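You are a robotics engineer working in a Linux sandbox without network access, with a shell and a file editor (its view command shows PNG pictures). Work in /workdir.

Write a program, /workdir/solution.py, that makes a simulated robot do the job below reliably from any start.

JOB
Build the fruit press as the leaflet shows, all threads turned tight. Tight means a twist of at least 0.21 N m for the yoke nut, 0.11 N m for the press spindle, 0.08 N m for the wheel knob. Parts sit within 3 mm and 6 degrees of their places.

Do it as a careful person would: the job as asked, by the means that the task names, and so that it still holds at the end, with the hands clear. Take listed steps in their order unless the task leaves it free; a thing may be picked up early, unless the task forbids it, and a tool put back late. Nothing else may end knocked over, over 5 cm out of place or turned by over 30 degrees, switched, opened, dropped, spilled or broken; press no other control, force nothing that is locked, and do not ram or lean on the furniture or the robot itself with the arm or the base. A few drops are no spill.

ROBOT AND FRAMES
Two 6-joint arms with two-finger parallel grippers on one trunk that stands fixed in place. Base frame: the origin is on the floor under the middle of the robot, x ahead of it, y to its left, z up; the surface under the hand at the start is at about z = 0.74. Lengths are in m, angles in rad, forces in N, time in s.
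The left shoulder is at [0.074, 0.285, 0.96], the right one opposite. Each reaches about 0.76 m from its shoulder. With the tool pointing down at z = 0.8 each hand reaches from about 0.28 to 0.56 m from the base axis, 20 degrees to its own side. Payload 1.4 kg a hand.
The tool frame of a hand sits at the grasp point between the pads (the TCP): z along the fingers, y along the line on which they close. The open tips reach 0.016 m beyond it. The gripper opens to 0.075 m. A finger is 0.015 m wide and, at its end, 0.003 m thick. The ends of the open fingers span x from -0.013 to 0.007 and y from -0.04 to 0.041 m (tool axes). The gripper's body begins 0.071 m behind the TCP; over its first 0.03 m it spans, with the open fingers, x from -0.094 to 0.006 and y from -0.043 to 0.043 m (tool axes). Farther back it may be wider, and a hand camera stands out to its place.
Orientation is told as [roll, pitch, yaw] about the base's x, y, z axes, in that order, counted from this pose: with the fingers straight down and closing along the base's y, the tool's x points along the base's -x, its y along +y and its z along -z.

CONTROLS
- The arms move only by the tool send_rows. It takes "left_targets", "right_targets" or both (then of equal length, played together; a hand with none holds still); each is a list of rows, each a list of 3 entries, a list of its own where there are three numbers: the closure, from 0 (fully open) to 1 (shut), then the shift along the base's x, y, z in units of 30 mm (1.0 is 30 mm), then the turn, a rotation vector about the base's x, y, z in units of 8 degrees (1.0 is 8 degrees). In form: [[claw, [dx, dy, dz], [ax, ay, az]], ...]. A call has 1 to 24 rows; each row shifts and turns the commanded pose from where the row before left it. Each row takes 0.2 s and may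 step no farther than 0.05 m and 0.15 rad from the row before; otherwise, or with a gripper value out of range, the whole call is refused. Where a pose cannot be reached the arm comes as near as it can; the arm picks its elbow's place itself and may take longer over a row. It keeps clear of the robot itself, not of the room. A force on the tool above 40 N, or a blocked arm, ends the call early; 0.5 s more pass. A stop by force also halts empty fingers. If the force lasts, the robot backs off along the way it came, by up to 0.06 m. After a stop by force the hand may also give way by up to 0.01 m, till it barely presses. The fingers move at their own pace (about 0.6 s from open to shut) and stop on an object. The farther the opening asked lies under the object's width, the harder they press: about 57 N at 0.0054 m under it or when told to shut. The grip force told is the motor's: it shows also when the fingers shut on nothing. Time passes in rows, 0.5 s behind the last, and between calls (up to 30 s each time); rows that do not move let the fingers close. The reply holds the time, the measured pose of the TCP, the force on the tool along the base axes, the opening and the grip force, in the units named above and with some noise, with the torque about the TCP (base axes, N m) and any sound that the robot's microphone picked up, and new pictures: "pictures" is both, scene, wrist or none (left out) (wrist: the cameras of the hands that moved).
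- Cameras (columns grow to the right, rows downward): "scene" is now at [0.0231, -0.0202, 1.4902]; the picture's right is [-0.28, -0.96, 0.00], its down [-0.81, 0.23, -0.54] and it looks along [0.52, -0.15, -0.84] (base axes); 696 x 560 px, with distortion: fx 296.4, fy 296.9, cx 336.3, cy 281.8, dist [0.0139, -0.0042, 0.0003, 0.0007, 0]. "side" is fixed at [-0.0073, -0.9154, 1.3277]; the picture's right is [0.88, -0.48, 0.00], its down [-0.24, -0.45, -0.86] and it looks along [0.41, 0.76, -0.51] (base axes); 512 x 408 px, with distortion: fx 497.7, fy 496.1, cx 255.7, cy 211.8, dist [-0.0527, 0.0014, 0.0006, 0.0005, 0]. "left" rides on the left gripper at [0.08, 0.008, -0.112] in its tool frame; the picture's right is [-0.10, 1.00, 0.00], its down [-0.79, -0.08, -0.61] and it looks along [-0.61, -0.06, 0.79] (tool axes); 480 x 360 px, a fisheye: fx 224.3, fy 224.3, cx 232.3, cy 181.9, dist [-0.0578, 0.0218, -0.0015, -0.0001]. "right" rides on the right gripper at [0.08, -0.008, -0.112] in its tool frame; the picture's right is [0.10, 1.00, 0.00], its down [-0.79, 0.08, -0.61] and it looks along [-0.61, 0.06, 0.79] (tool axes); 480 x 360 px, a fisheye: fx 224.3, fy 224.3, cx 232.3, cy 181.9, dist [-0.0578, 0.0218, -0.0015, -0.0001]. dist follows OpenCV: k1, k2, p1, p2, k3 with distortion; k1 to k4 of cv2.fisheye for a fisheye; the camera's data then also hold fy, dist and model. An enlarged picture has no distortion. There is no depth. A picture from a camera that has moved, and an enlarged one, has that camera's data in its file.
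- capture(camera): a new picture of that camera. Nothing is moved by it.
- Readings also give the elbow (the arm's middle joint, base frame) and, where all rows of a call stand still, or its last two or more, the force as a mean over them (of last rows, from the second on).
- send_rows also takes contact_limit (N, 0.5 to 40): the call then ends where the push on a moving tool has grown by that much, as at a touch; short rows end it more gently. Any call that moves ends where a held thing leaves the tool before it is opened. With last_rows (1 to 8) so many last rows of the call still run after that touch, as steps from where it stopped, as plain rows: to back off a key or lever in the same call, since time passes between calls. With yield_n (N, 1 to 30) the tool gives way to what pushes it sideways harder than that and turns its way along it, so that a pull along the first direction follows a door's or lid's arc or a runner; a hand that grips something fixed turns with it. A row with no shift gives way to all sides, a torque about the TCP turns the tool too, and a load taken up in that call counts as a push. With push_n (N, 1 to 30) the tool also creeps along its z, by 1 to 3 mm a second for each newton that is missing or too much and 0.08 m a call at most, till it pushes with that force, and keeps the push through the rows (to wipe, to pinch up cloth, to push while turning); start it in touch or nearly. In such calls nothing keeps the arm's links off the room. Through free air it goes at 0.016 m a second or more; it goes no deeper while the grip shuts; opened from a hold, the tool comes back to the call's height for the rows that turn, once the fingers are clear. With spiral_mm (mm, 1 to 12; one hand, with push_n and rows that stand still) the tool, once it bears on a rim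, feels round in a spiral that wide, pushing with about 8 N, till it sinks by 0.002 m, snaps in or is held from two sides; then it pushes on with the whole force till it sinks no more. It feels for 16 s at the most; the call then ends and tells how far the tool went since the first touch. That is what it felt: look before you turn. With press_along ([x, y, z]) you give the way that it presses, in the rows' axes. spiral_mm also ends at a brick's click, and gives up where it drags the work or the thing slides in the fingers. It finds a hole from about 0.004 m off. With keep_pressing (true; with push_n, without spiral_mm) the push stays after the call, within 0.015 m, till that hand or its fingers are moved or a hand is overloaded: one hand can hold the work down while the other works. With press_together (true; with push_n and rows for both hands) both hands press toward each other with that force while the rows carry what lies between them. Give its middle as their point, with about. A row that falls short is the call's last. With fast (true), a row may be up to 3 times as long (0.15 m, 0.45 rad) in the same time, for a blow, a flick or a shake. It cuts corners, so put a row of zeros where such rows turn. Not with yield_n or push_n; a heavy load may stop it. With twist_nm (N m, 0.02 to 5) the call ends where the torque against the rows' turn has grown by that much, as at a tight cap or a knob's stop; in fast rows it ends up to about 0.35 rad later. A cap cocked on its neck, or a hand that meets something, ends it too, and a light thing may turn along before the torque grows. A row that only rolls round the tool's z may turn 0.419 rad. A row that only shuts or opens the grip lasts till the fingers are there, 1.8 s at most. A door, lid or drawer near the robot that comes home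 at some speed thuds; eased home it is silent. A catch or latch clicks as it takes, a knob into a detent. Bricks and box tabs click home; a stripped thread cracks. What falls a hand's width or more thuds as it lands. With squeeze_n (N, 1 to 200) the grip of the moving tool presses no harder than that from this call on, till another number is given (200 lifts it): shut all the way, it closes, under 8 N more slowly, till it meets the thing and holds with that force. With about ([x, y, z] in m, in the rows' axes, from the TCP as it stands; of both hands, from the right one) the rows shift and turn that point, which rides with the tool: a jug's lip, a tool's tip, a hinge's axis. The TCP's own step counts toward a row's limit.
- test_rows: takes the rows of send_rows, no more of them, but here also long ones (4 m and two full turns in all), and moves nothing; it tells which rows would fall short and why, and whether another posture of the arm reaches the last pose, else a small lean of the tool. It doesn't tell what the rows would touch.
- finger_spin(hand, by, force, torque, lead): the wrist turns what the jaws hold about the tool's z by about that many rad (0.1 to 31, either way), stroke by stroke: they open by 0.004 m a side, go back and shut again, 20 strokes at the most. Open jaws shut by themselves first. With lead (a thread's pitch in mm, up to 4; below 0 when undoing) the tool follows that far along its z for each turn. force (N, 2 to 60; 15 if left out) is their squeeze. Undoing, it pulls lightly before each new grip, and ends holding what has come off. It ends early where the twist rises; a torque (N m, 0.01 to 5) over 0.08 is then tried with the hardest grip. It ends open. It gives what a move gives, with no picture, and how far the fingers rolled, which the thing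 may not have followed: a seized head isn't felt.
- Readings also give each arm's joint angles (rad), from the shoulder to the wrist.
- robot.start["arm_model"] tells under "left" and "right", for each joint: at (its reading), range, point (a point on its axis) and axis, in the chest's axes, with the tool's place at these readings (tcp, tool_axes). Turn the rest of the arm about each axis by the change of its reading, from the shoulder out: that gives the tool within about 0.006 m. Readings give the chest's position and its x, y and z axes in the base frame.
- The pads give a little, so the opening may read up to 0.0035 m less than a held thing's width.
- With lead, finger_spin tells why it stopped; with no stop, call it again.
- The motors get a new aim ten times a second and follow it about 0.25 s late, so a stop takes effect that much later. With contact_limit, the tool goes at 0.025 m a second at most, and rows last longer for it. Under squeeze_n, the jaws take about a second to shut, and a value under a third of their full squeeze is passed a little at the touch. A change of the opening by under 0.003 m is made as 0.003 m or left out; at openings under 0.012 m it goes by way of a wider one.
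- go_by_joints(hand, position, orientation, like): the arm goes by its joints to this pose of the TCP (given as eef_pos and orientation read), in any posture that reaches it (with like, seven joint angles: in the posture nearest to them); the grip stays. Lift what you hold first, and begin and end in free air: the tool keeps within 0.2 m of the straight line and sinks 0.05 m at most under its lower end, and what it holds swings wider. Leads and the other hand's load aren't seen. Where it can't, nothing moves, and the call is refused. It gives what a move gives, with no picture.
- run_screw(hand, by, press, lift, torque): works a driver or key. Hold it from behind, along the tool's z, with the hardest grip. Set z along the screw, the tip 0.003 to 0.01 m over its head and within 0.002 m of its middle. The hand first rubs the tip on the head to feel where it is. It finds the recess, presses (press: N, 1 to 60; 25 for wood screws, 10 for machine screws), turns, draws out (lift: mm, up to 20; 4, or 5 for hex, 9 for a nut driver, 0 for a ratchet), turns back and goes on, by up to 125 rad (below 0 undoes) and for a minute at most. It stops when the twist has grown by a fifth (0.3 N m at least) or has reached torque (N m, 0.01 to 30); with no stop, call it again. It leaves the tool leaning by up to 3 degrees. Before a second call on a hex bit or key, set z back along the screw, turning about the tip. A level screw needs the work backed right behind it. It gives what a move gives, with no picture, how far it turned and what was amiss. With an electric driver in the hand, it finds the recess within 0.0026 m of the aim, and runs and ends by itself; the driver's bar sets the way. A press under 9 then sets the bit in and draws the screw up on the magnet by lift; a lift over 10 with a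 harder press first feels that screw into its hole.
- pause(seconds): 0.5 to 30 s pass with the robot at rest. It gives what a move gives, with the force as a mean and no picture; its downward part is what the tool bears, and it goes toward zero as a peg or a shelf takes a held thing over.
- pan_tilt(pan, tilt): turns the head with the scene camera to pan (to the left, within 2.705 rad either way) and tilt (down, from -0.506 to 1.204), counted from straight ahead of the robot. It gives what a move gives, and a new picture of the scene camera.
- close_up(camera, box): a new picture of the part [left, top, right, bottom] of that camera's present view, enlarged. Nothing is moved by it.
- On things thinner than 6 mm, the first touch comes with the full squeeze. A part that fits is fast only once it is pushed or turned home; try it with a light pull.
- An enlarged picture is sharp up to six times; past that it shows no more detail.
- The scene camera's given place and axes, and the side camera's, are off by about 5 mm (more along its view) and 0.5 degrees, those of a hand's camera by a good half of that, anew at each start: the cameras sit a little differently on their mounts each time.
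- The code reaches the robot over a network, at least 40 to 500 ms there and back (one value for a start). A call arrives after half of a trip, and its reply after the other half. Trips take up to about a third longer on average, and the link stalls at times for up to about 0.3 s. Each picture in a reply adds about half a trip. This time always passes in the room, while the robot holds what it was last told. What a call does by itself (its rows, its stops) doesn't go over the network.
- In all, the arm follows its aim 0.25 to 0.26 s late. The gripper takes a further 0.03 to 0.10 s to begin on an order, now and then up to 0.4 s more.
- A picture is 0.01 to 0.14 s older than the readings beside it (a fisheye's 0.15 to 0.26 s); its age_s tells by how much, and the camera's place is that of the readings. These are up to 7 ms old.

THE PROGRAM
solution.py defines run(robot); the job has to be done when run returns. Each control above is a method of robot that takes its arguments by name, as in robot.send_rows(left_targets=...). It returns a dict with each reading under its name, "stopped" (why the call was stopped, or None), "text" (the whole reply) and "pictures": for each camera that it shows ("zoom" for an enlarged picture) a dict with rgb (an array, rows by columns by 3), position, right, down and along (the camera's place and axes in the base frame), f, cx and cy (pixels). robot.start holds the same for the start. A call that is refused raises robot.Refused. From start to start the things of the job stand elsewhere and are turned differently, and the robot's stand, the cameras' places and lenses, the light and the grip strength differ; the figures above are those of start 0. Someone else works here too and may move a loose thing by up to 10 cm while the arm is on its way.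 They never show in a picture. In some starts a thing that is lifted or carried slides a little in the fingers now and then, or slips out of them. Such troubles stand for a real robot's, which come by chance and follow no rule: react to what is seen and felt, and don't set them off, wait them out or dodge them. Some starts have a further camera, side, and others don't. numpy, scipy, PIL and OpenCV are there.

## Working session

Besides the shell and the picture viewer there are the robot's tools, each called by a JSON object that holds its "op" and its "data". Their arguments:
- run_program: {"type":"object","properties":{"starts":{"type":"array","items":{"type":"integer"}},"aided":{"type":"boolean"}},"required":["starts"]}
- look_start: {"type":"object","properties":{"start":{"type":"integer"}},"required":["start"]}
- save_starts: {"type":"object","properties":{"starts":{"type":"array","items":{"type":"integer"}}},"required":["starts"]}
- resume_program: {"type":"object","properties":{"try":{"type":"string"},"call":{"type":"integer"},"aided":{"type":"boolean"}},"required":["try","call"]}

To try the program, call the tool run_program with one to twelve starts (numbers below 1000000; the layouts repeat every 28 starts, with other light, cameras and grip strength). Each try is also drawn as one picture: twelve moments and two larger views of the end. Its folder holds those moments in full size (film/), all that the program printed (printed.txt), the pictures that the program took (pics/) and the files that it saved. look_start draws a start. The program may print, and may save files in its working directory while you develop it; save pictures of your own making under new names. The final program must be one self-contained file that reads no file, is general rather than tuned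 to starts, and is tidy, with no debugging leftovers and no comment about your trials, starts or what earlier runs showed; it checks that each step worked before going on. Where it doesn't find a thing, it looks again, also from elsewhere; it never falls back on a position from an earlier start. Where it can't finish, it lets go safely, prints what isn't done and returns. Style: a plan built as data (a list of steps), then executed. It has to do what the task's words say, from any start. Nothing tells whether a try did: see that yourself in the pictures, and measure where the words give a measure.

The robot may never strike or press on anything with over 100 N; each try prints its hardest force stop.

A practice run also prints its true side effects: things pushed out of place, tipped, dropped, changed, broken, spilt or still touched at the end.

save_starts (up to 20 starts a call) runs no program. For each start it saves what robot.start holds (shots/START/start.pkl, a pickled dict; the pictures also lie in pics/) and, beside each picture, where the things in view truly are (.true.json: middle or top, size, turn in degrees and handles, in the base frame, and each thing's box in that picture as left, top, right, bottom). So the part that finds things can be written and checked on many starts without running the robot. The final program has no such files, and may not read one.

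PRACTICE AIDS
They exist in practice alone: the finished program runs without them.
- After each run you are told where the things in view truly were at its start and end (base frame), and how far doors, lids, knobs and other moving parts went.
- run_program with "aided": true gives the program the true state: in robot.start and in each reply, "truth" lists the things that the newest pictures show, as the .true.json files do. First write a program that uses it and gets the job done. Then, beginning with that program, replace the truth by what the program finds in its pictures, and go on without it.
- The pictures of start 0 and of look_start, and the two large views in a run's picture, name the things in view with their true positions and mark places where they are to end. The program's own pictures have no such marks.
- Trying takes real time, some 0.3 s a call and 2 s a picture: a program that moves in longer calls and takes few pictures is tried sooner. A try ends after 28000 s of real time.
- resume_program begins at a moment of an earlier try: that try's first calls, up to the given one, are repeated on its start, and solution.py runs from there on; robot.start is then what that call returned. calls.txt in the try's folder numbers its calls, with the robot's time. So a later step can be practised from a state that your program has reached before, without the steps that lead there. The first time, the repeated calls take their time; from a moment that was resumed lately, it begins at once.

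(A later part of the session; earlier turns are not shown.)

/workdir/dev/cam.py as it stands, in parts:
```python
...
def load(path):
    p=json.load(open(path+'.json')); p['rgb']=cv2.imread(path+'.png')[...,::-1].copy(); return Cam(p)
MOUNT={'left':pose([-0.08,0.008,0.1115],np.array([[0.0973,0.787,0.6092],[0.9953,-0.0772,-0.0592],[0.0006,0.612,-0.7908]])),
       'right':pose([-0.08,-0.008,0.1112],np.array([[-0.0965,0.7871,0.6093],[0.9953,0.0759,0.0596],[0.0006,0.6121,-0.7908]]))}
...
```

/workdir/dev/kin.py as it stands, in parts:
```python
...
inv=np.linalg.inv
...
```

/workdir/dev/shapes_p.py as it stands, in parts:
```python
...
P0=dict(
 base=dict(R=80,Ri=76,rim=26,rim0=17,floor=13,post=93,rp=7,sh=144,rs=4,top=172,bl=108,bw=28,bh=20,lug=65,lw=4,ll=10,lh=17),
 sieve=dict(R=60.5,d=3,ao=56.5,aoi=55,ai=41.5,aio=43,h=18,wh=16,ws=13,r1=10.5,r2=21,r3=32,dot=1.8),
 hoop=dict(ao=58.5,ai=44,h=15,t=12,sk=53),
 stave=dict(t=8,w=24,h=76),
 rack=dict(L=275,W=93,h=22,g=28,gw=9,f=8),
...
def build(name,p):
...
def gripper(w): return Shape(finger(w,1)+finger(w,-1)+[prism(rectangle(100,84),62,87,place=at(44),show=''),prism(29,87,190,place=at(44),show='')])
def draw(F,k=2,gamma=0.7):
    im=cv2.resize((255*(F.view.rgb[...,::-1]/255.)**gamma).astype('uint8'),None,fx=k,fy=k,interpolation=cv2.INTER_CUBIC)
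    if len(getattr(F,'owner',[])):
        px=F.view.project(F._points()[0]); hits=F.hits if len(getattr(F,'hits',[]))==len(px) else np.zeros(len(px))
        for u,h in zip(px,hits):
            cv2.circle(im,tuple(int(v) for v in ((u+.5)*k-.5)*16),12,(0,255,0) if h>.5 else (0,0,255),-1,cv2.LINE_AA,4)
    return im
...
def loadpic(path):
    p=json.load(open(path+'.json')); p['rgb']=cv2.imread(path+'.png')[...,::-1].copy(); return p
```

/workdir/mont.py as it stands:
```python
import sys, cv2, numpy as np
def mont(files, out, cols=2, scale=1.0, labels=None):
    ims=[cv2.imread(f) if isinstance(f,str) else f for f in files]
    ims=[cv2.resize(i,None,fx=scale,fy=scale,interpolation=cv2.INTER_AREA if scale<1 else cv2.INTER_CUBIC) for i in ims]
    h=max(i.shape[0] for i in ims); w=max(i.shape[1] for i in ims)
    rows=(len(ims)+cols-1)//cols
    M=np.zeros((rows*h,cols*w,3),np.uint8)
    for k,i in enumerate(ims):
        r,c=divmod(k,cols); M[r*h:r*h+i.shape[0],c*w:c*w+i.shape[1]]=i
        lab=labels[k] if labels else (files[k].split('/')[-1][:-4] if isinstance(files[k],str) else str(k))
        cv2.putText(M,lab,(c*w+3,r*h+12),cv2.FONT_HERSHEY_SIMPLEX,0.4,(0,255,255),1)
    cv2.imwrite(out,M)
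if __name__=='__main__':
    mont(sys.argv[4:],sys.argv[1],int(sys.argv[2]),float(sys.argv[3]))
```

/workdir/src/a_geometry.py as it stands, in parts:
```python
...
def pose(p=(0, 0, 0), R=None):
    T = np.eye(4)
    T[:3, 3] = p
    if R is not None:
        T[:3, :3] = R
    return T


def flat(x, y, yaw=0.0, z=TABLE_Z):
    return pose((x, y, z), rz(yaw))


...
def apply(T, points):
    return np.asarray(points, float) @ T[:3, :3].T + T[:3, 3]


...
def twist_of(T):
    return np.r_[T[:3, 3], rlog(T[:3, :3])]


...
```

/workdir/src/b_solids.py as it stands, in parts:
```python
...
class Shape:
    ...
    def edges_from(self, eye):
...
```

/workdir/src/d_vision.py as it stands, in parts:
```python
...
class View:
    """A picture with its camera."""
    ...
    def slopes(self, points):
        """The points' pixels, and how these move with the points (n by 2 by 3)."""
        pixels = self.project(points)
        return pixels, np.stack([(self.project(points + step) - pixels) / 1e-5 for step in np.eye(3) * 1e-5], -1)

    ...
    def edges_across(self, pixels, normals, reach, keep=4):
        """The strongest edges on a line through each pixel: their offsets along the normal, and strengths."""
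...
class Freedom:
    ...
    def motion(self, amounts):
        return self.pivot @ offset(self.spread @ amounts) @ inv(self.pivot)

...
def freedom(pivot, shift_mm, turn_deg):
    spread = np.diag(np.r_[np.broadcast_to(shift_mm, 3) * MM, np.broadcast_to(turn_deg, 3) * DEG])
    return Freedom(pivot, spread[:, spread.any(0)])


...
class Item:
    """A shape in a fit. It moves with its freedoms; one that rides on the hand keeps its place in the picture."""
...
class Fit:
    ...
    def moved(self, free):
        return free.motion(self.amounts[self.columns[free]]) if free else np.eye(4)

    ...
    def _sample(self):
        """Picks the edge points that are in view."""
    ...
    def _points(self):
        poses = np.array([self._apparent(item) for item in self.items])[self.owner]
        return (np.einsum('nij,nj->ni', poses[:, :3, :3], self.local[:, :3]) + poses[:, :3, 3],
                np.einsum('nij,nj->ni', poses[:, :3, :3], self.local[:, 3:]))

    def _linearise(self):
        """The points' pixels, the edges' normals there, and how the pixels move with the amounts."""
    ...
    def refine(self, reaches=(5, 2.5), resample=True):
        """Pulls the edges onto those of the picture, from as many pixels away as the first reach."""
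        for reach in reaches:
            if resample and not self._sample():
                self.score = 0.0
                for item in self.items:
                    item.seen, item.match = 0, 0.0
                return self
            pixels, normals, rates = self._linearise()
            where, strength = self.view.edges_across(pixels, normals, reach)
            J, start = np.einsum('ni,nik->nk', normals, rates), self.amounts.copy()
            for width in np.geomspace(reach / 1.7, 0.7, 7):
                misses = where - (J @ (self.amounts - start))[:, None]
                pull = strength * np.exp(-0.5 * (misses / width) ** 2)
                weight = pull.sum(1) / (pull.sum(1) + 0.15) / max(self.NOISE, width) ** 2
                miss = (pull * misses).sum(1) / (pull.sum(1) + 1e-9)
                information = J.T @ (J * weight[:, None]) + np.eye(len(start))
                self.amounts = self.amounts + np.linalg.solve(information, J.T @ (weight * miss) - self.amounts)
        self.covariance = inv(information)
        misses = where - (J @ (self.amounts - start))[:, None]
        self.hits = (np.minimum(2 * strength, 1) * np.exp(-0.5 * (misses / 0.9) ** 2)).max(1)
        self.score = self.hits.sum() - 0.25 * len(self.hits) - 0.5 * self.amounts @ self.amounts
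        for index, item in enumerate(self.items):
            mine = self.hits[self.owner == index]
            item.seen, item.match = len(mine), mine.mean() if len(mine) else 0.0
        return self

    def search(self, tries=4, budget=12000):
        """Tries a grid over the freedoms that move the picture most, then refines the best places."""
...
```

View /workdir/v/a.png

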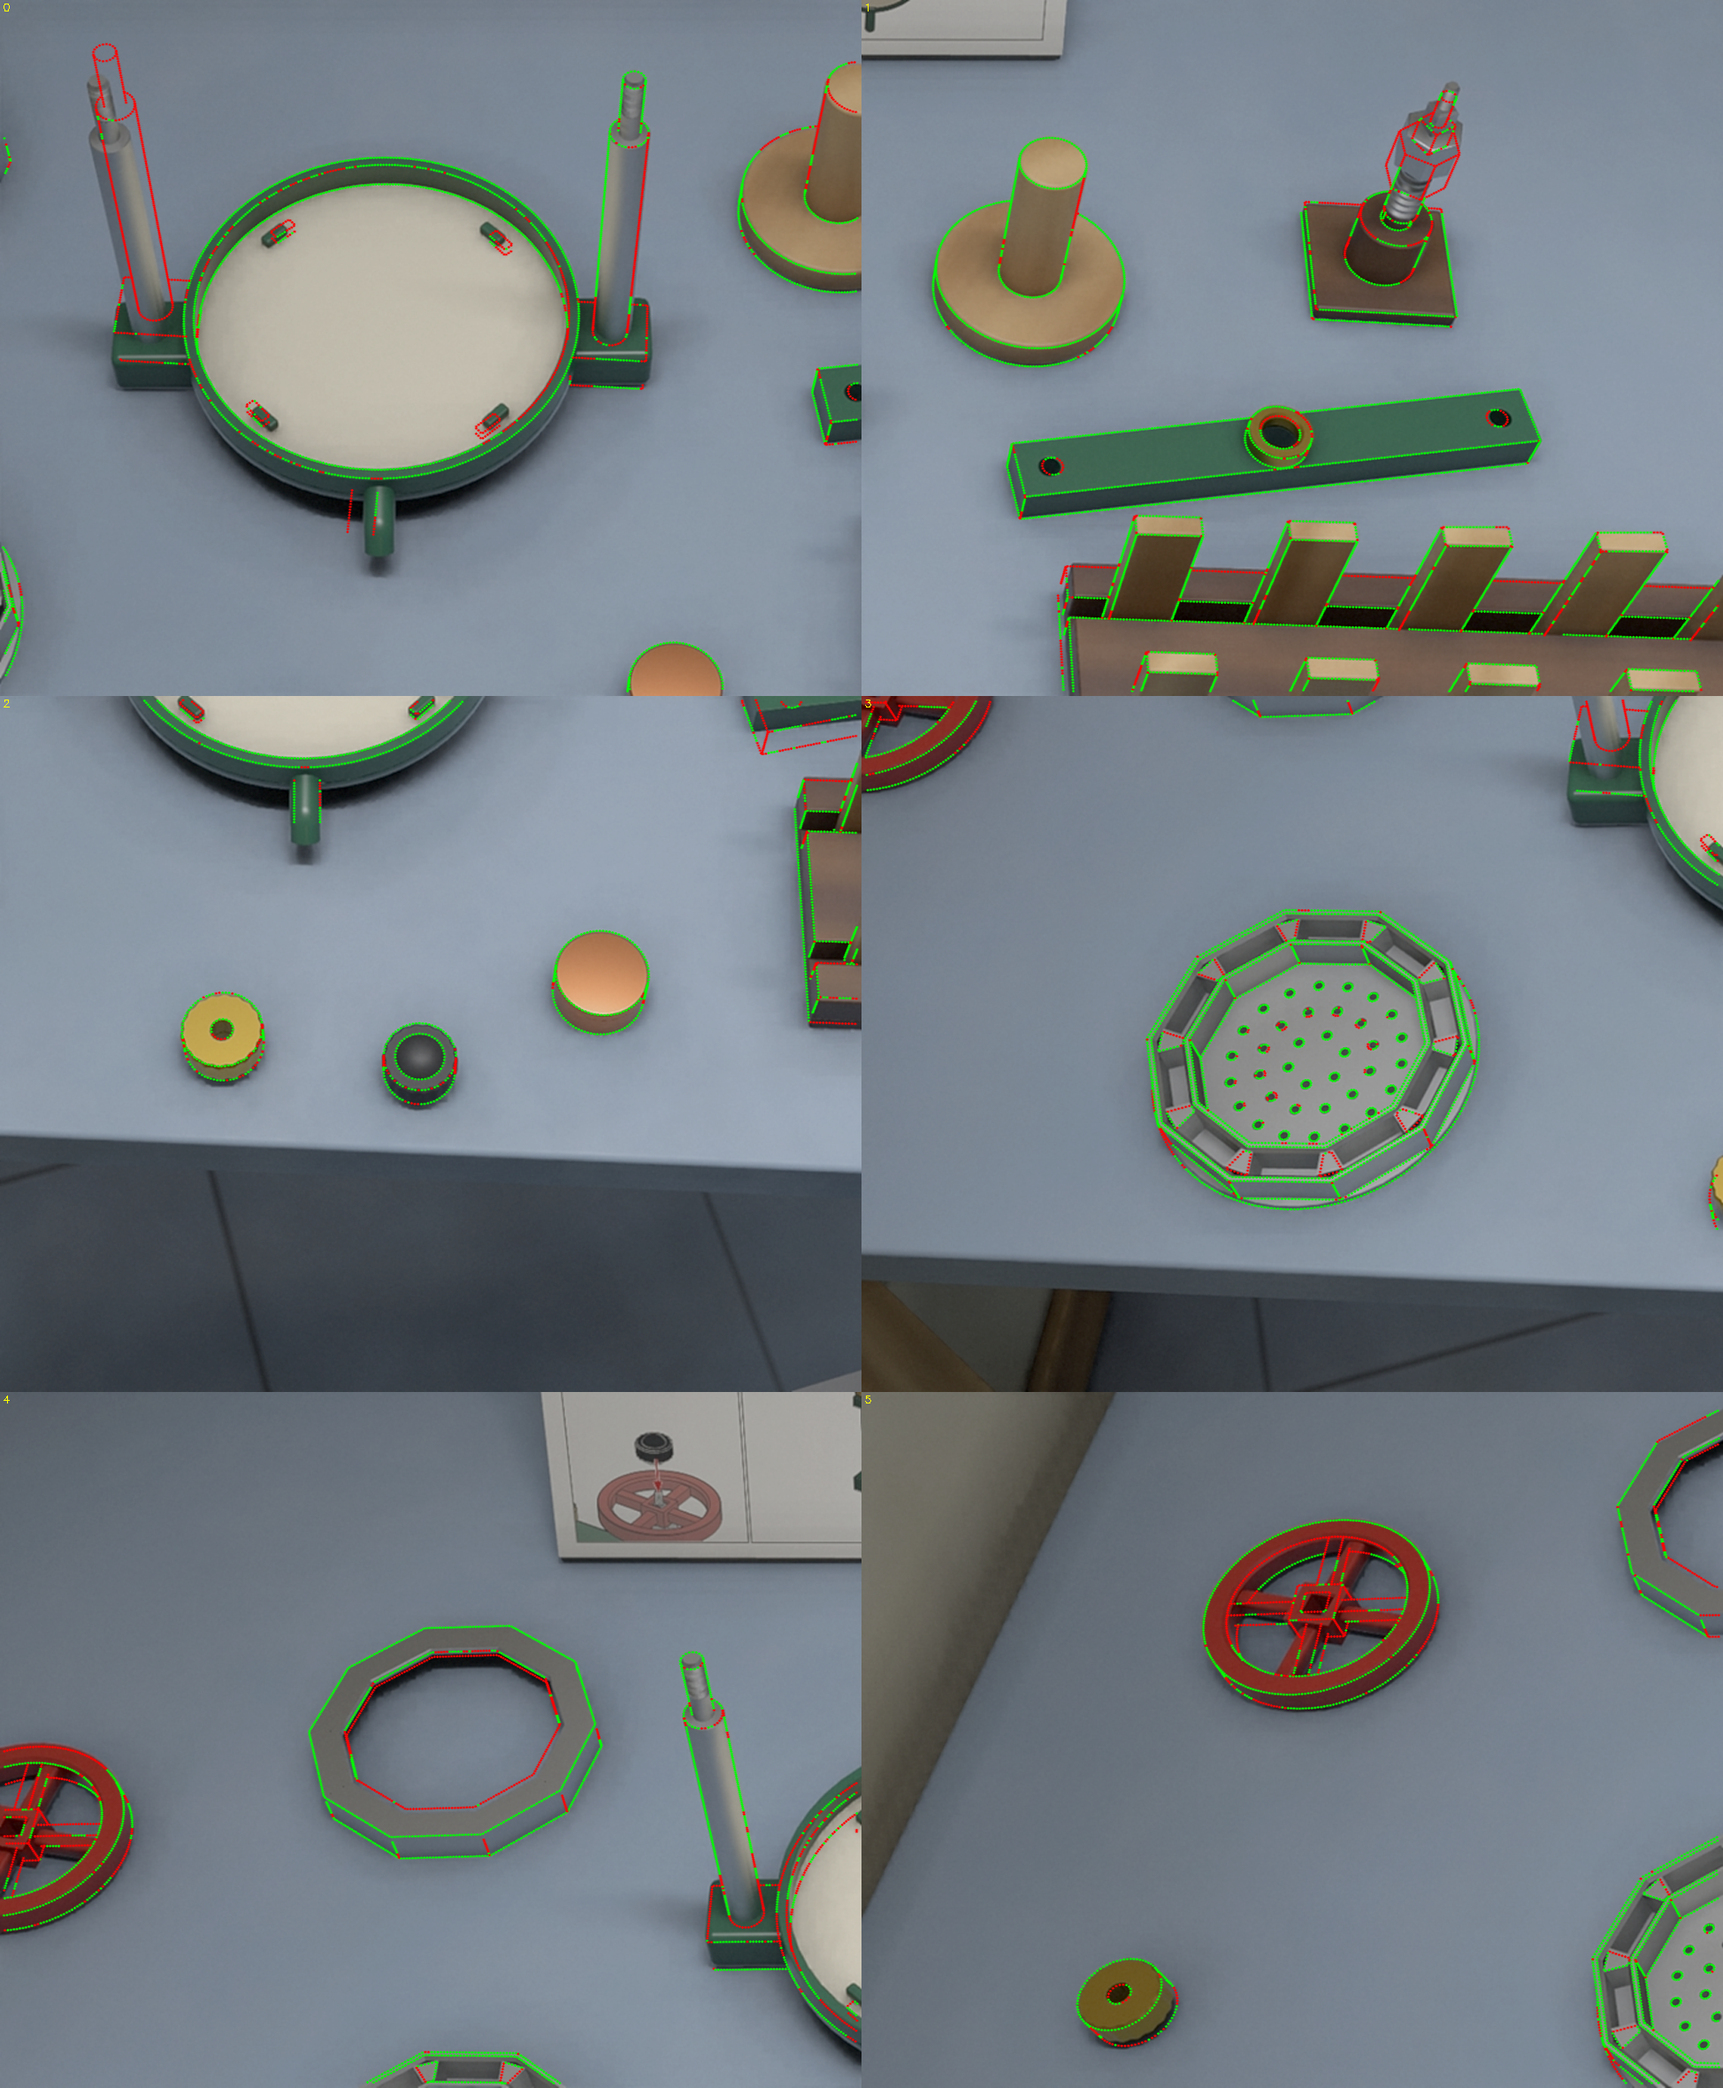

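```bash
cd /workdir/dev; cat > ba.py <<'E'
from shapes_p import *
import pickle, copy, glob, mont_path
from scipy.spatial import cKDTree
from cam import MOUNT
def bundle(P,O,pics,iters=5,reach=(5,4,3,2.5,2),fixed=(),free_obj={},psig=2.0):
    """pics: dict(view,group,T,screens(list of (shape,rel)),use) ; O: name->[shape,T]"""
    names=[(s,k) for s in P for k in P[s] if (s,k) not in fixed and k!='dots' and any(o[0]==s for o in O.values())]
    Pstart=copy.deepcopy(P); Ostart=copy.deepcopy(O)
    for it in range(iters):
        SH={n:build(n,p) for n,p in P.items()}; D={}
        for s,k in names:
            for e in(.02,-.02):
                q=dict(P[s]); q[k]+=e*(0.05 if k=='ph' else 1); sh=build(s,q)
                if len(sh.edges)==len(SH[s].edges): break
            D[s,k]=(sh,q[k]-P[s][k])
        fr={n:freedom(o[1],*free_obj.get(n,((1,1,0),(0,0,1)))) for n,o in O.items()}
        col={};c=len(names)
        for n in O: col[n]=slice(c,c+fr[n].spread.shape[1]); c=col[n].stop
        groups={}
        for p in pics:
            if p['group'] not in groups: groups[p['group']]=slice(c,c+6); c+=6
        H=np.zeros((c,c)); b=np.zeros(c); out=[]
        for p in pics:
            v=p['view']; v.pose=p['T']
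            items=[Item(SH[o[0]],o[1],(fr[n],)) for n,o in O.items()]
            cf=freedom(v.pose,1,1)
            F=Fit(v,items,cf,[Item(s,v.pose@r,rides=True) for s,r in p['screens']]); F._sample()
            px,nm,rates=F._linearise(); r=reach[min(it,len(reach)-1)]
            where,st=v.edges_across(px,nm,r); pull=st*np.exp(-.5*(where/(r/2.2))**2); w=pull.sum(1)/(pull.sum(1)+.15); miss=(pull*where).sum(1)/(pull.sum(1)+1e-9)
            F.hits=(np.minimum(2*st,1)*np.exp(-.5*(where/.9)**2)).max(1); p['F']=F
            Jl=np.einsum('ni,nik->nk',nm,rates); J=np.zeros((len(px),c)); J[:,groups[p['group']]]=Jl[:,F.columns[cf]]
            pts=F._points()[0]; g=np.einsum('ni,nij->nj',nm,v.slopes(pts)[1])
            for i,(n,o) in enumerate(O.items()):
                m=np.flatnonzero(F.owner==i)
                if not len(m): continue
                J[m,col[n]]=Jl[m][:,F.columns[fr[n]]]
                eye=apply(inv(o[1]),v.pose[:3,3]); E0=SH[o[0]].edges_from(eye); idx=cKDTree(E0).query(F.local[m])[1]
                for j,(s,k) in enumerate(names):
                    if s==o[0]:
                        E1=D[s,k][0].edges_from(eye)
                        if len(E1)==len(E0): J[m,j]=(((E1[idx,:3]-E0[idx,:3])/D[s,k][1])@o[1][:3,:3].T*g[m]).sum(1)
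            H+=J.T@(J*w[:,None]); b+=J.T@(w*miss); out.append(round(float(F.hits.mean()),2))
        for j,(s,k) in enumerate(names): H[j,j]+=1/psig**2+.3; b[j]+=(Pstart[s][k]-P[s][k])/psig**2
        for n in O:
            s=col[n]; H[s,s]+=np.eye(s.stop-s.start)*.3
        for n in ('sieve','hoop','block','cap','yoke','rack'):
            if n in O:
                s=col[n].start; H[s:s+2,s:s+2]+=np.eye(2)*10; b[s:s+2]+=10*(inv(O[n][1])@Ostart[n][1])[:2,3]*1000
        for s in groups.values(): H[s,s]+=np.eye(6)*.01
        x=np.linalg.solve(H,b)
        for j,(s,k) in enumerate(names): P[s][k]+=x[j]
        for n in O: O[n]=(O[n][0],fr[n].motion(x[col[n]])@O[n][1])
        for p in pics: p['T']=freedom(p['T'],1,1).motion(x[groups[p['group']]])@p['T']
    print(out)
E
echo "import sys; sys.path.insert(0,'/workdir')" > mont_path.py
cat > t3.py <<'E'
from ba import *
import mont, kin
P=copy.deepcopy(P0); O=pickle.load(open('O0.pkl','rb')); O['wheel']=('wheel',flat(.69,.25,-22*DEG)); P['spindle'].update(h0=60,h1=78,s1=90); P['hoop']['ai']=46
SH={n:build(n,p) for n,p in P.items()}
pics=[]
def start(v,scr,sig):
    F=Fit(v,[Item(SH[s],T) for s,T in O.values()],sig,[Item(s,v.pose@r,rides=True) for s,r in scr]).search(); return F.moved(F.camera)@v.pose,F
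v=View(loadpic('../runs/003_start0/pics/055_zoom')); v0=View(loadpic('../runs/008_start0/pics/'+sorted(glob.glob('../runs/008_start0/pics/*zoom.png'))[1].split('/')[-1][:-4]))
T,F=start(v0,[],freedom(v0.pose,5,.5)); print(twist_of(inv(v0.pose)@T),F.hits.mean())
for n in range(55,62): pics.append(dict(view=View(loadpic(f'../runs/003_start0/pics/0{n}_zoom')),group='scene',T=T,screens=[],tag=n))
L=pickle.load(open('../runs/004_start0/log.pkl','rb')); last={}
for e in L:
    h=e['cam']; v=View(e['pic']); scr=[(gripper(.075),inv(MOUNT[h]))]; key=e['r']['time']; R=v.pose.copy()
    if key not in last:
        if v.model!='fisheye' and e['tag'] in('knob','nut'): continue
        last[key],F=start(v,scr,freedom(v.pose@inv(MOUNT[h])@pose(WRIST+[0,0,.04]),3,2.5)); print(e['tag'],h,round(F.hits.mean(),2),twist_of(inv(R@inv(MOUNT[h]))@last[key]@inv(MOUNT[h]))*np.r_[[1000]*3,[57.3]*3])
        if F.hits.mean()<.45: del last[key]; continue
    pics.append(dict(view=v,group=key,T=last[key],screens=scr,tag=e['tag'],read=R,h=h,r=e['r']))
fo={'spindle':((1,1,0),(2,2,5))}
bundle(P,O,pics,iters=8,reach=(6,5,4,3,3,2.5,2),fixed={('stave','h'),('base','top'),('base','rim0'),('hoop','sk'),('block','h'),('rack','f')},free_obj=fo)
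for s in P: print(s,{k:round(float(v),1) for k,v in P[s].items()})
for p in pics: p['im']=draw(p.pop('F'),1.5)
pickle.dump((P,O,[{k:v for k,v in p.items() if k not in('view','screens')} for p in pics]),open('ba1.pkl','wb'))
print([(i,p['tag']) for i,p in enumerate(pics)])
E
time python3 t3.py
```

```text
[-0.0075 -0.001  -0.0019 -0.0034  0.0167 -0.0045] 0.586070829704261
base right 0.57 [ 8.2171 -5.4445  0.4449 -0.273   1.7927 -0.3028]
base right 0.52 [-3.8225 -4.5351 -1.7651  0.9654  0.4957 -0.4159]
base right 0.59 [ 5.4326  1.1743 -0.2937 -0.9728 -0.2967  0.1471]
base right 0.47 [ 6.6369 -4.0556  1.1283 -0.4044  2.0473 -0.4022]
cap right 0.51 [ 2.5902 -2.8081  4.447  -0.571  -0.0673  0.0538]
rack right 0.57 [ 2.6185  0.3835  3.1883 -0.1386  0.4103 -0.0041]
yoke right 0.6 [ 3.6355 -0.8356  4.3355 -0.285   0.641  -0.4839]
spindle right 0.64 [ 2.8549  4.9633  0.7003 -1.2365  0.8699 -0.1618]
spindle right 0.36 [-5.5012  0.6598 -1.8851 -0.3752 -0.523  -0.0317]
sieve left 0.35 [-24.8261   3.922   -1.6424   0.4084   6.2515   1.8912]
sieve left 0.32 [-12.5336   1.1405   6.7436   0.8544   4.0719   1.8678]
sieve left 0.39 [-4.1382  4.4696 -2.5719 -1.1185  5.2977  2.1885]
sieve left 0.39 [29.8241  1.0187 -3.6058  0.1269 -3.4923  0.1201]
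sieve left 0.38 [ 3.9132  1.5683 -5.2255 -0.2713  0.7453  1.7193]
wheel left 0.65 [-18.0722   3.342   -9.4576  -2.7462   5.4711   2.3303]
[0.82, 0.81, 0.86, 0.71, 0.6, 0.7, 0.6, 0.68, 0.69, 0.63, 0.67, 0.67, 0.66, 0.58, 0.61, 0.65, 0.51, 0.66, 0.74, 0.7, 0.76, 0.73, 0.6, 0.5, 0.13]
base {'R': 79.8, 'Ri': 75.1, 'rim': 33.0, 'rim0': 17.0, 'floor': 21.5, 'post': 94.2, 'rp': 7.4, 'sh': 145.1, 'rs': 3.8, 'top': 172.0, 'bl': 109.4, 'bw': 28.5, 'bh': 20.8, 'lug': 64.4, 'lw': 4.4, 'll': 11.0, 'lh': 25.6}
sieve {'R': 60.6, 'd': 3.9, 'ao': 56.6, 'aoi': 55.9, 'ai': 43.0, 'aio': 44.2, 'h': 17.0, 'wh': 16.0, 'ws': 12.4, 'r1': 10.8, 'r2': 21.9, 'r3': 32.9, 'dot': 0.0}
hoop {'ao': 58.6, 'ai': 45.9, 'h': 13.2, 't': 13.2, 'sk': 53.0}
stave {'t': 7.6, 'w': 23.3, 'h': 76.0}
rack {'L': 272.4, 'W': 95.7, 'h': 23.7, 'g': 28.1, 'gw': 9.7, 'f': 8.0}
block {'R': 40.1, 'd': 13.5, 'r': 13.8, 'h': 84.0}
cap {'R': 17.1, 'h': 17.1}
yoke {'L': 214.3, 'W': 25.9, 'h': 15.7, 'rb': 12.6, 'hb': 23.8, 'rh': 8.8, 're': 4.4, 'e': 94.2}
nut {'R': 14.9, 'h': 13.6, 'r': 4.1}
knob {'R': 13.1, 'h': 14.2, 'r': 10.4}
wheel {'R': 46.3, 'Ri': 36.5, 'h': 5.7, 'sq': 15.6, 'hub': 16.1, 'hh': 9.8, 'sw': 0.0, 's0': -2.6, 's1': 8.1}
holder {'W': 61.4, 'd': 3.2, 'R': 15.8, 'h': 31.6, 'r': 6.4}
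spindle {'r': 6.4, 't0': 26.9, 'rt': 6.8, 'h0': 60.9, 'h1': 81.1, 'a': 10.9, 's': 14.9, 's1': 88.2, 'rs': 3.0, 'top': 101.7}
[(0, 55), (1, 56), (2, 57), (3, 58), (4, 59), (5, 60), (6, 61), (7, 'base'), (8, 'base'), (9, 'base'), (10, 'base'), (11, 'base'), (12, 'base'), (13, 'base'), (14, 'base'), (15, 'cap'), (16, 'cap'), (17, 'rack'), (18, 'rack'), (19, 'yoke'), (20, 'yoke'), (21, 'spindle'), (22, 'spindle'), (23, 'wheel'), (24, 'wheel')]
real	0m18.790s
user	0m27.434s
sys	0m0.464s
```

```bash
cd /workdir; ls; ls src dev runs | head -100; nproc; free -g
```

```text
dev
mont.py
pics
runs
shots
solution.py
src
start0
v
dev:
O0.pkl
__pycache__
ba.py
ba1.pkl
cam.py
kin.py
mont_path.py
shapes_p.py
t1.py
t2.py
t3.py

runs:
002_start0
003_start0
004_start0
005_start0
006_start0
007_start0
008_start0
008_start1
008_start10
008_start11
008_start2
008_start3
008_start4
008_start5
008_start6
008_start7
008_start8
008_start9
009_start0

src:
a_geometry.py
b_solids.py
d_vision.py
2
               total        used        free      shared  buff/cache   available
Mem:               3           0           3           0           0           3
Swap:              0           0           0
```

```bash
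cd /workdir; cat src/a_geometry.py src/b_solids.py
```

```text
"""Builds the fruit press of the leaflet with a two-armed robot.

Every part has a solid model whose edges are fitted to the pictures. The head camera finds the parts; the hand
cameras measure where a hand truly is, how a part lies in it and where it has to go. The job is a list of steps
(see make_plan); each step is checked before the next one begins.

Hand frame: origin at the grasp point, x away from the hand's camera, y along the closing line, z up the fingers.
"""
import itertools
from dataclasses import dataclass, field

import cv2
import numpy as np
from scipy.spatial import ConvexHull
from scipy.spatial.transform import Rotation

MM = 0.001
DEG = np.pi / 180
UP = np.array([0.0, 0.0, 1.0])
TABLE_Z = 0.74
HANDS = ('left', 'right')

inv = np.linalg.inv
norm = np.linalg.norm


class Failed(Exception):
    """Something that the job needs did not work."""


# ---------------------------------------------------------------- poses

def rx(a):
    c, s = np.cos(a), np.sin(a)
    return np.array([[1, 0, 0], [0, c, -s], [0, s, c]])


def ry(a):
    c, s = np.cos(a), np.sin(a)
    return np.array([[c, 0, s], [0, 1, 0], [-s, 0, c]])


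def rz(a):
    c, s = np.cos(a), np.sin(a)
    return np.array([[c, -s, 0], [s, c, 0], [0, 0, 1]])


def rexp(vector):
    return cv2.Rodrigues(np.array(vector, float))[0]


def rlog(R):
    return Rotation.from_matrix(R).as_rotvec()


def pose(p=(0, 0, 0), R=None):
    T = np.eye(4)
    T[:3, 3] = p
    if R is not None:
        T[:3, :3] = R
    return T


def flat(x, y, yaw=0.0, z=TABLE_Z):
    return pose((x, y, z), rz(yaw))


def shifted(T, by):
    return pose(T[:3, 3] + by, T[:3, :3])


def raised(T, by):
    return shifted(T, UP * by)


def apply(T, points):
    return np.asarray(points, float) @ T[:3, :3].T + T[:3, 3]


def offset(twist):
    return pose(twist[:3], rexp(twist[3:]))


def twist_of(T):
    return np.r_[T[:3, 3], rlog(T[:3, :3])]


def blend(A, B, share):
    turn = rlog(B[:3, :3] @ A[:3, :3].T)
    return pose(A[:3, 3] + share * (B[:3, 3] - A[:3, 3]), rexp(share * turn) @ A[:3, :3])


def yaw_of(T):
    return np.arctan2(T[1, 0] - T[0, 1], T[0, 0] + T[1, 1])


def tilt_of(T):
    return np.arccos(np.clip(T[2, 2], -1, 1))


def wrap(angle, period=2 * np.pi):
    return (angle + period / 2) % period - period / 2


def heading(angle):
    return np.array([np.cos(angle), np.sin(angle), 0.0])


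def bearing(vector):
    return np.arctan2(vector[1], vector[0])


# ---------------------------------------------------------------- arm kinematics
# Joints, alike for both arms: azimuth, shoulder, elbow, wrist pitch, wrist side tilt, roll.

SHOULDER = {'left': np.array([0.06, 0.3, 0.96]), 'right': np.array([0.06, -0.3, 0.96])}
WRIST = np.array([0.044, 0.0, 0.1663])
UPPER_ARM, FOREARM, FOREARM_BEND, WRIST_LINK = 0.264, np.hypot(0.245, 0.06), np.arctan2(0.245, 0.06), 0.074
JOINT_LOW = np.array([-2.58, -1.5359, 0.0349, -1.5359, -1.5359, -2.0595])
JOINT_HIGH = np.array([2.58, 2.0595, 3.0543, 1.5359, 1.5359, 2.0595])


def chain(hand, q):
    """The hand's pose, and a point on and the direction of each joint's axis."""
    turn, pitch = rz(q[0]), q[1] + q[2] + q[3] - np.pi
    shoulder = SHOULDER[hand] + turn @ [0.02, 0, 0]
    elbow = shoulder + turn @ ry(q[1]) @ UP * UPPER_ARM
    knuckle = elbow + turn @ ry(q[1] + q[2] - np.pi / 2 + FOREARM_BEND) @ UP * FOREARM
    link = turn @ ry(pitch)
    wrist = knuckle - link[:, 2] * WRIST_LINK
    R = link @ rx(q[4]) @ rz(q[5])
    points = np.array([SHOULDER[hand], shoulder, elbow, knuckle, wrist, wrist])
    axes = np.array([UP, turn[:, 1], turn[:, 1], turn[:, 1], link[:, 0], R[:, 2]])
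    return pose(wrist - R @ WRIST, R), points, axes


def forward(hand, q):
    return chain(hand, q)[0]


def inverse(hand, T):
    """Joint angles for a pose of the hand, or None beyond the arm's length."""
    wrist = apply(T, WRIST) - SHOULDER[hand]
    azimuth = bearing(wrist)
    M = rz(-azimuth) @ T[:3, :3]
    pitch = np.arctan2(M[0, 2], M[2, 2])
    x = np.hypot(wrist[0], wrist[1]) - 0.02 + WRIST_LINK * np.sin(pitch)
    z = wrist[2] + WRIST_LINK * np.cos(pitch)
    cosine = (x * x + z * z - UPPER_ARM ** 2 - FOREARM ** 2) / (2 * UPPER_ARM * FOREARM)
    if abs(cosine) > 1:
        return None
    bend = np.arccos(cosine)
    shoulder = np.arctan2(x, z) - np.arctan2(FOREARM * np.sin(bend), UPPER_ARM + FOREARM * cosine)
    elbow = bend - FOREARM_BEND + np.pi / 2
    return np.array([azimuth, shoulder, elbow, pitch + np.pi - shoulder - elbow,
                     -np.arcsin(np.clip(M[1, 2], -1, 1)), np.arctan2(M[1, 0], M[1, 1])])


def joint_room(hand, T):
    """How far the nearest joint is from its end (rad); below zero where the pose is out of reach."""
    q = inverse(hand, T)
    if q is None:
        return -1.0
    stretch = q[2] + FOREARM_BEND - np.pi / 2
    return min((q - JOINT_LOW).min(), (JOINT_HIGH - q).min(), (stretch - 0.15) / 3)


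# ---------------------------------------------------------------- solid models (given in mm, kept in m)

EDGE_STEP = 1.2 * MM


def polygon(corners, apothem, phase=0.0):
    """A regular polygon; one of its sides faces the direction phase."""
    angles = phase + (np.arange(corners) + 0.5) * 2 * np.pi / corners
    return np.c_[np.cos(angles), np.sin(angles)] * apothem / np.cos(np.pi / corners)


def rectangle(length, width):
    return np.array([[1, 1], [-1, 1], [-1, -1], [1, -1]]) * [length / 2, width / 2]


def at(x=0.0, y=0.0, z=0.0, R=None):
    return pose(np.array([x, y, z]) * MM, R)


def line_points(a, b):
    count = max(1, int(norm(b - a) / EDGE_STEP))
    points = a + np.outer((np.arange(count) + 0.5) / count, b - a)
    return np.c_[points, np.tile((b - a) / norm(b - a), (count, 1))]


def outline_points(outline, z):
    if np.isscalar(outline):
        count = max(12, int(2 * np.pi * outline / EDGE_STEP))
        angles = np.arange(count) * 2 * np.pi / count
        c, s = np.cos(angles), np.sin(angles)
        return np.c_[outline * c, outline * s, np.full(count, z), -s, c, np.zeros(count)]
    corners = np.c_[outline, np.full(len(outline), z)]
    return np.vstack([line_points(a, b) for a, b in zip(corners, np.roll(corners, -1, 0))])


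def side_planes(outline, inscribed):
    if np.isscalar(outline):
        corners = 12 if outline < 10 * MM else 32
        outline = polygon(corners, outline * (np.cos(np.pi / corners) if inscribed else 1))
    along = np.roll(outline, -1, 0) - outline
    normals = np.c_[along[:, 1], -along[:, 0]] / norm(along, axis=1, keepdims=True)
    return np.c_[normals, np.zeros(len(outline)), -(normals * outline).sum(1)]


@dataclass
class Solid:
    """A convex body less an optional convex hole, both as planes (n, d) with n.p + d < 0 inside."""
    planes: np.ndarray
    hole: np.ndarray
    edges: np.ndarray        # rows of a point and a direction, on edges that show in pictures
    skin: np.ndarray         # points on its surface
    barrel: tuple = None     # ends and radius of a round side, whose outline depends on the view

    def __post_init__(self):
        self.centre = (self.skin.min(0) + self.skin.max(0)) / 2
        self.radius = norm(self.skin - self.centre, axis=1).max()

    def distance(self, points):
        """About how far the points lie outside."""
        d = (points @ self.planes[:, :3].T + self.planes[:, 3]).max(1)
        if self.hole is not None:
            d = np.maximum(d, -(points @ self.hole[:, :3].T + self.hole[:, 3]).max(1))
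        return d

    def hides(self, points, eye):
        """Which of the points it hides from the eye."""
        def span(planes, margin):
            start = points @ planes[:, :3].T + planes[:, 3] + margin
            rate = planes[:, :3] @ eye + planes[:, 3] + margin - start
            crossing = -start / np.where(np.abs(rate) < 1e-9, 1e-9, rate)
            return (np.where(rate <= -1e-9, crossing, 0).max(1).clip(0),
                    np.where(rate > -1e-9, crossing, 1).min(1).clip(max=1))
        enter, leave = span(self.planes, 0.15 * MM)
        inside = (leave - enter).clip(0)
        if self.hole is not None:
            hole_enter, hole_leave = span(self.hole, -0.15 * MM)
            inside -= (np.minimum(leave, hole_leave) - np.maximum(enter, hole_enter)).clip(0)
        return inside * norm(points - eye, axis=1) > 0.1 * MM


def prism(outline, z0, z1, hole=None, place=None, show='tbsTBS'):
    """An upright prism of a polygon or a circle (its radius).

    show names the edges to look for in pictures: top, bottom and side, in capitals those of the hole."""
    place = np.eye(4) if place is None else place
    z0, z1 = z0 * MM, z1 * MM
    edges, skin, barrel = [np.zeros((0, 6))], [], None
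    for shape, letters in ((outline, 'tbs'), (hole, 'TBS')):
        if shape is None:
            continue
        shape = shape * MM
        edges += [outline_points(shape, z) for z, letter in zip((z1, z0), letters) if letter in show]
        skin += [outline_points(shape, z)[::3, :3] for z in np.linspace(z0, z1, 2 + int((z1 - z0) / 0.006))]
        if letters[2] in show and not np.isscalar(shape):
            edges += [line_points(np.r_[corner, z0], np.r_[corner, z1]) for corner in shape]
        elif letters[2] == 's' and 's' in show:
            barrel = (apply(place, [0, 0, z0]), apply(place, [0, 0, z1]), shape)
    edges = np.vstack(edges)
    planes = np.vstack([side_planes(outline * MM, True), [0, 0, 1, -z1], [0, 0, -1, z0]])
    return Solid(planes @ inv(place), None if hole is None else side_planes(hole * MM, False) @ inv(place),
                 np.c_[apply(place, edges[:, :3]), edges[:, 3:] @ place[:3, :3].T],
                 apply(place, np.vstack(skin)), barrel)


def hull(corners, shown=()):
    """The convex hull of the corners; shown lists pairs of corners whose edge is to be looked for."""
    corners = np.array(corners, float) * MM
    planes = np.unique(ConvexHull(corners).equations.round(7), axis=0)
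    skin = np.vstack([line_points(a, b)[::4, :3] for a, b in itertools.combinations(corners, 2)] + [corners])
    skin = skin[(skin @ planes[:, :3].T + planes[:, 3]).max(1) > -0.2 * MM]
    skin = skin[np.unique((skin / 0.004).round(), axis=0, return_index=True)[1]]
    edges = np.vstack([np.zeros((0, 6))] + [line_points(corners[a], corners[b]) for a, b in shown])
    return Solid(planes, None, edges, np.vstack([skin, corners]))


class Shape:
    """A rigid union of solids. Its origin is the middle of its foot; it looks the same every 1/folds turn."""

    def __init__(self, solids, folds=1):
        self.solids, self.folds = solids, folds
        self.edges = np.vstack([solid.edges for solid in solids])
        self.skin = np.vstack([solid.skin for solid in solids])
        self.centre = (self.skin.min(0) + self.skin.max(0)) / 2
        self.radius = norm(self.skin - self.centre, axis=1).max()
        self.height = self.skin[:, 2].max()

    def edges_from(self, eye):
        rows = [self.edges]
        for low, high, radius in (solid.barrel for solid in self.solids if solid.barrel):
            axis = (high - low) / norm(high - low)
            toward = eye - low - axis * np.dot(eye - low, axis)
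            cosine = radius / max(norm(toward), 1e-9)
            if cosine < 0.7:
                toward /= norm(toward)
                for side in (-1, 1):
                    out = radius * (cosine * toward + side * np.sqrt(1 - cosine ** 2) * np.cross(axis, toward))
                    rows.append(line_points(low + out, high + out))
        return np.vstack(rows)

    def hides(self, points, eye):
        rays = points - eye
        rays /= norm(rays, axis=1, keepdims=True)
        hidden = np.zeros(len(points), bool)

        def passing(thing, among):
            toward = thing.centre - eye
            return among[toward @ toward - (rays[among] @ toward) ** 2 < thing.radius ** 2]
        near = passing(self, np.arange(len(points)))
        for solid in self.solids if len(near) else ():
            some = passing(solid, near[~hidden[near]])
            if len(some):
                hidden[some] = solid.hides(points[some], eye)
        return hidden

    def distance(self, points, within=0.03):
        """The least distance of the points from it, counted up to within."""
        points = points[norm(points - self.centre, axis=1) < self.radius + within]
        least = within
        for solid in self.solids if len(points) else ():
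            near = points[norm(points - solid.centre, axis=1) < solid.radius + within]
            if len(near):
                least = min(least, solid.distance(near).min())
        return least
```

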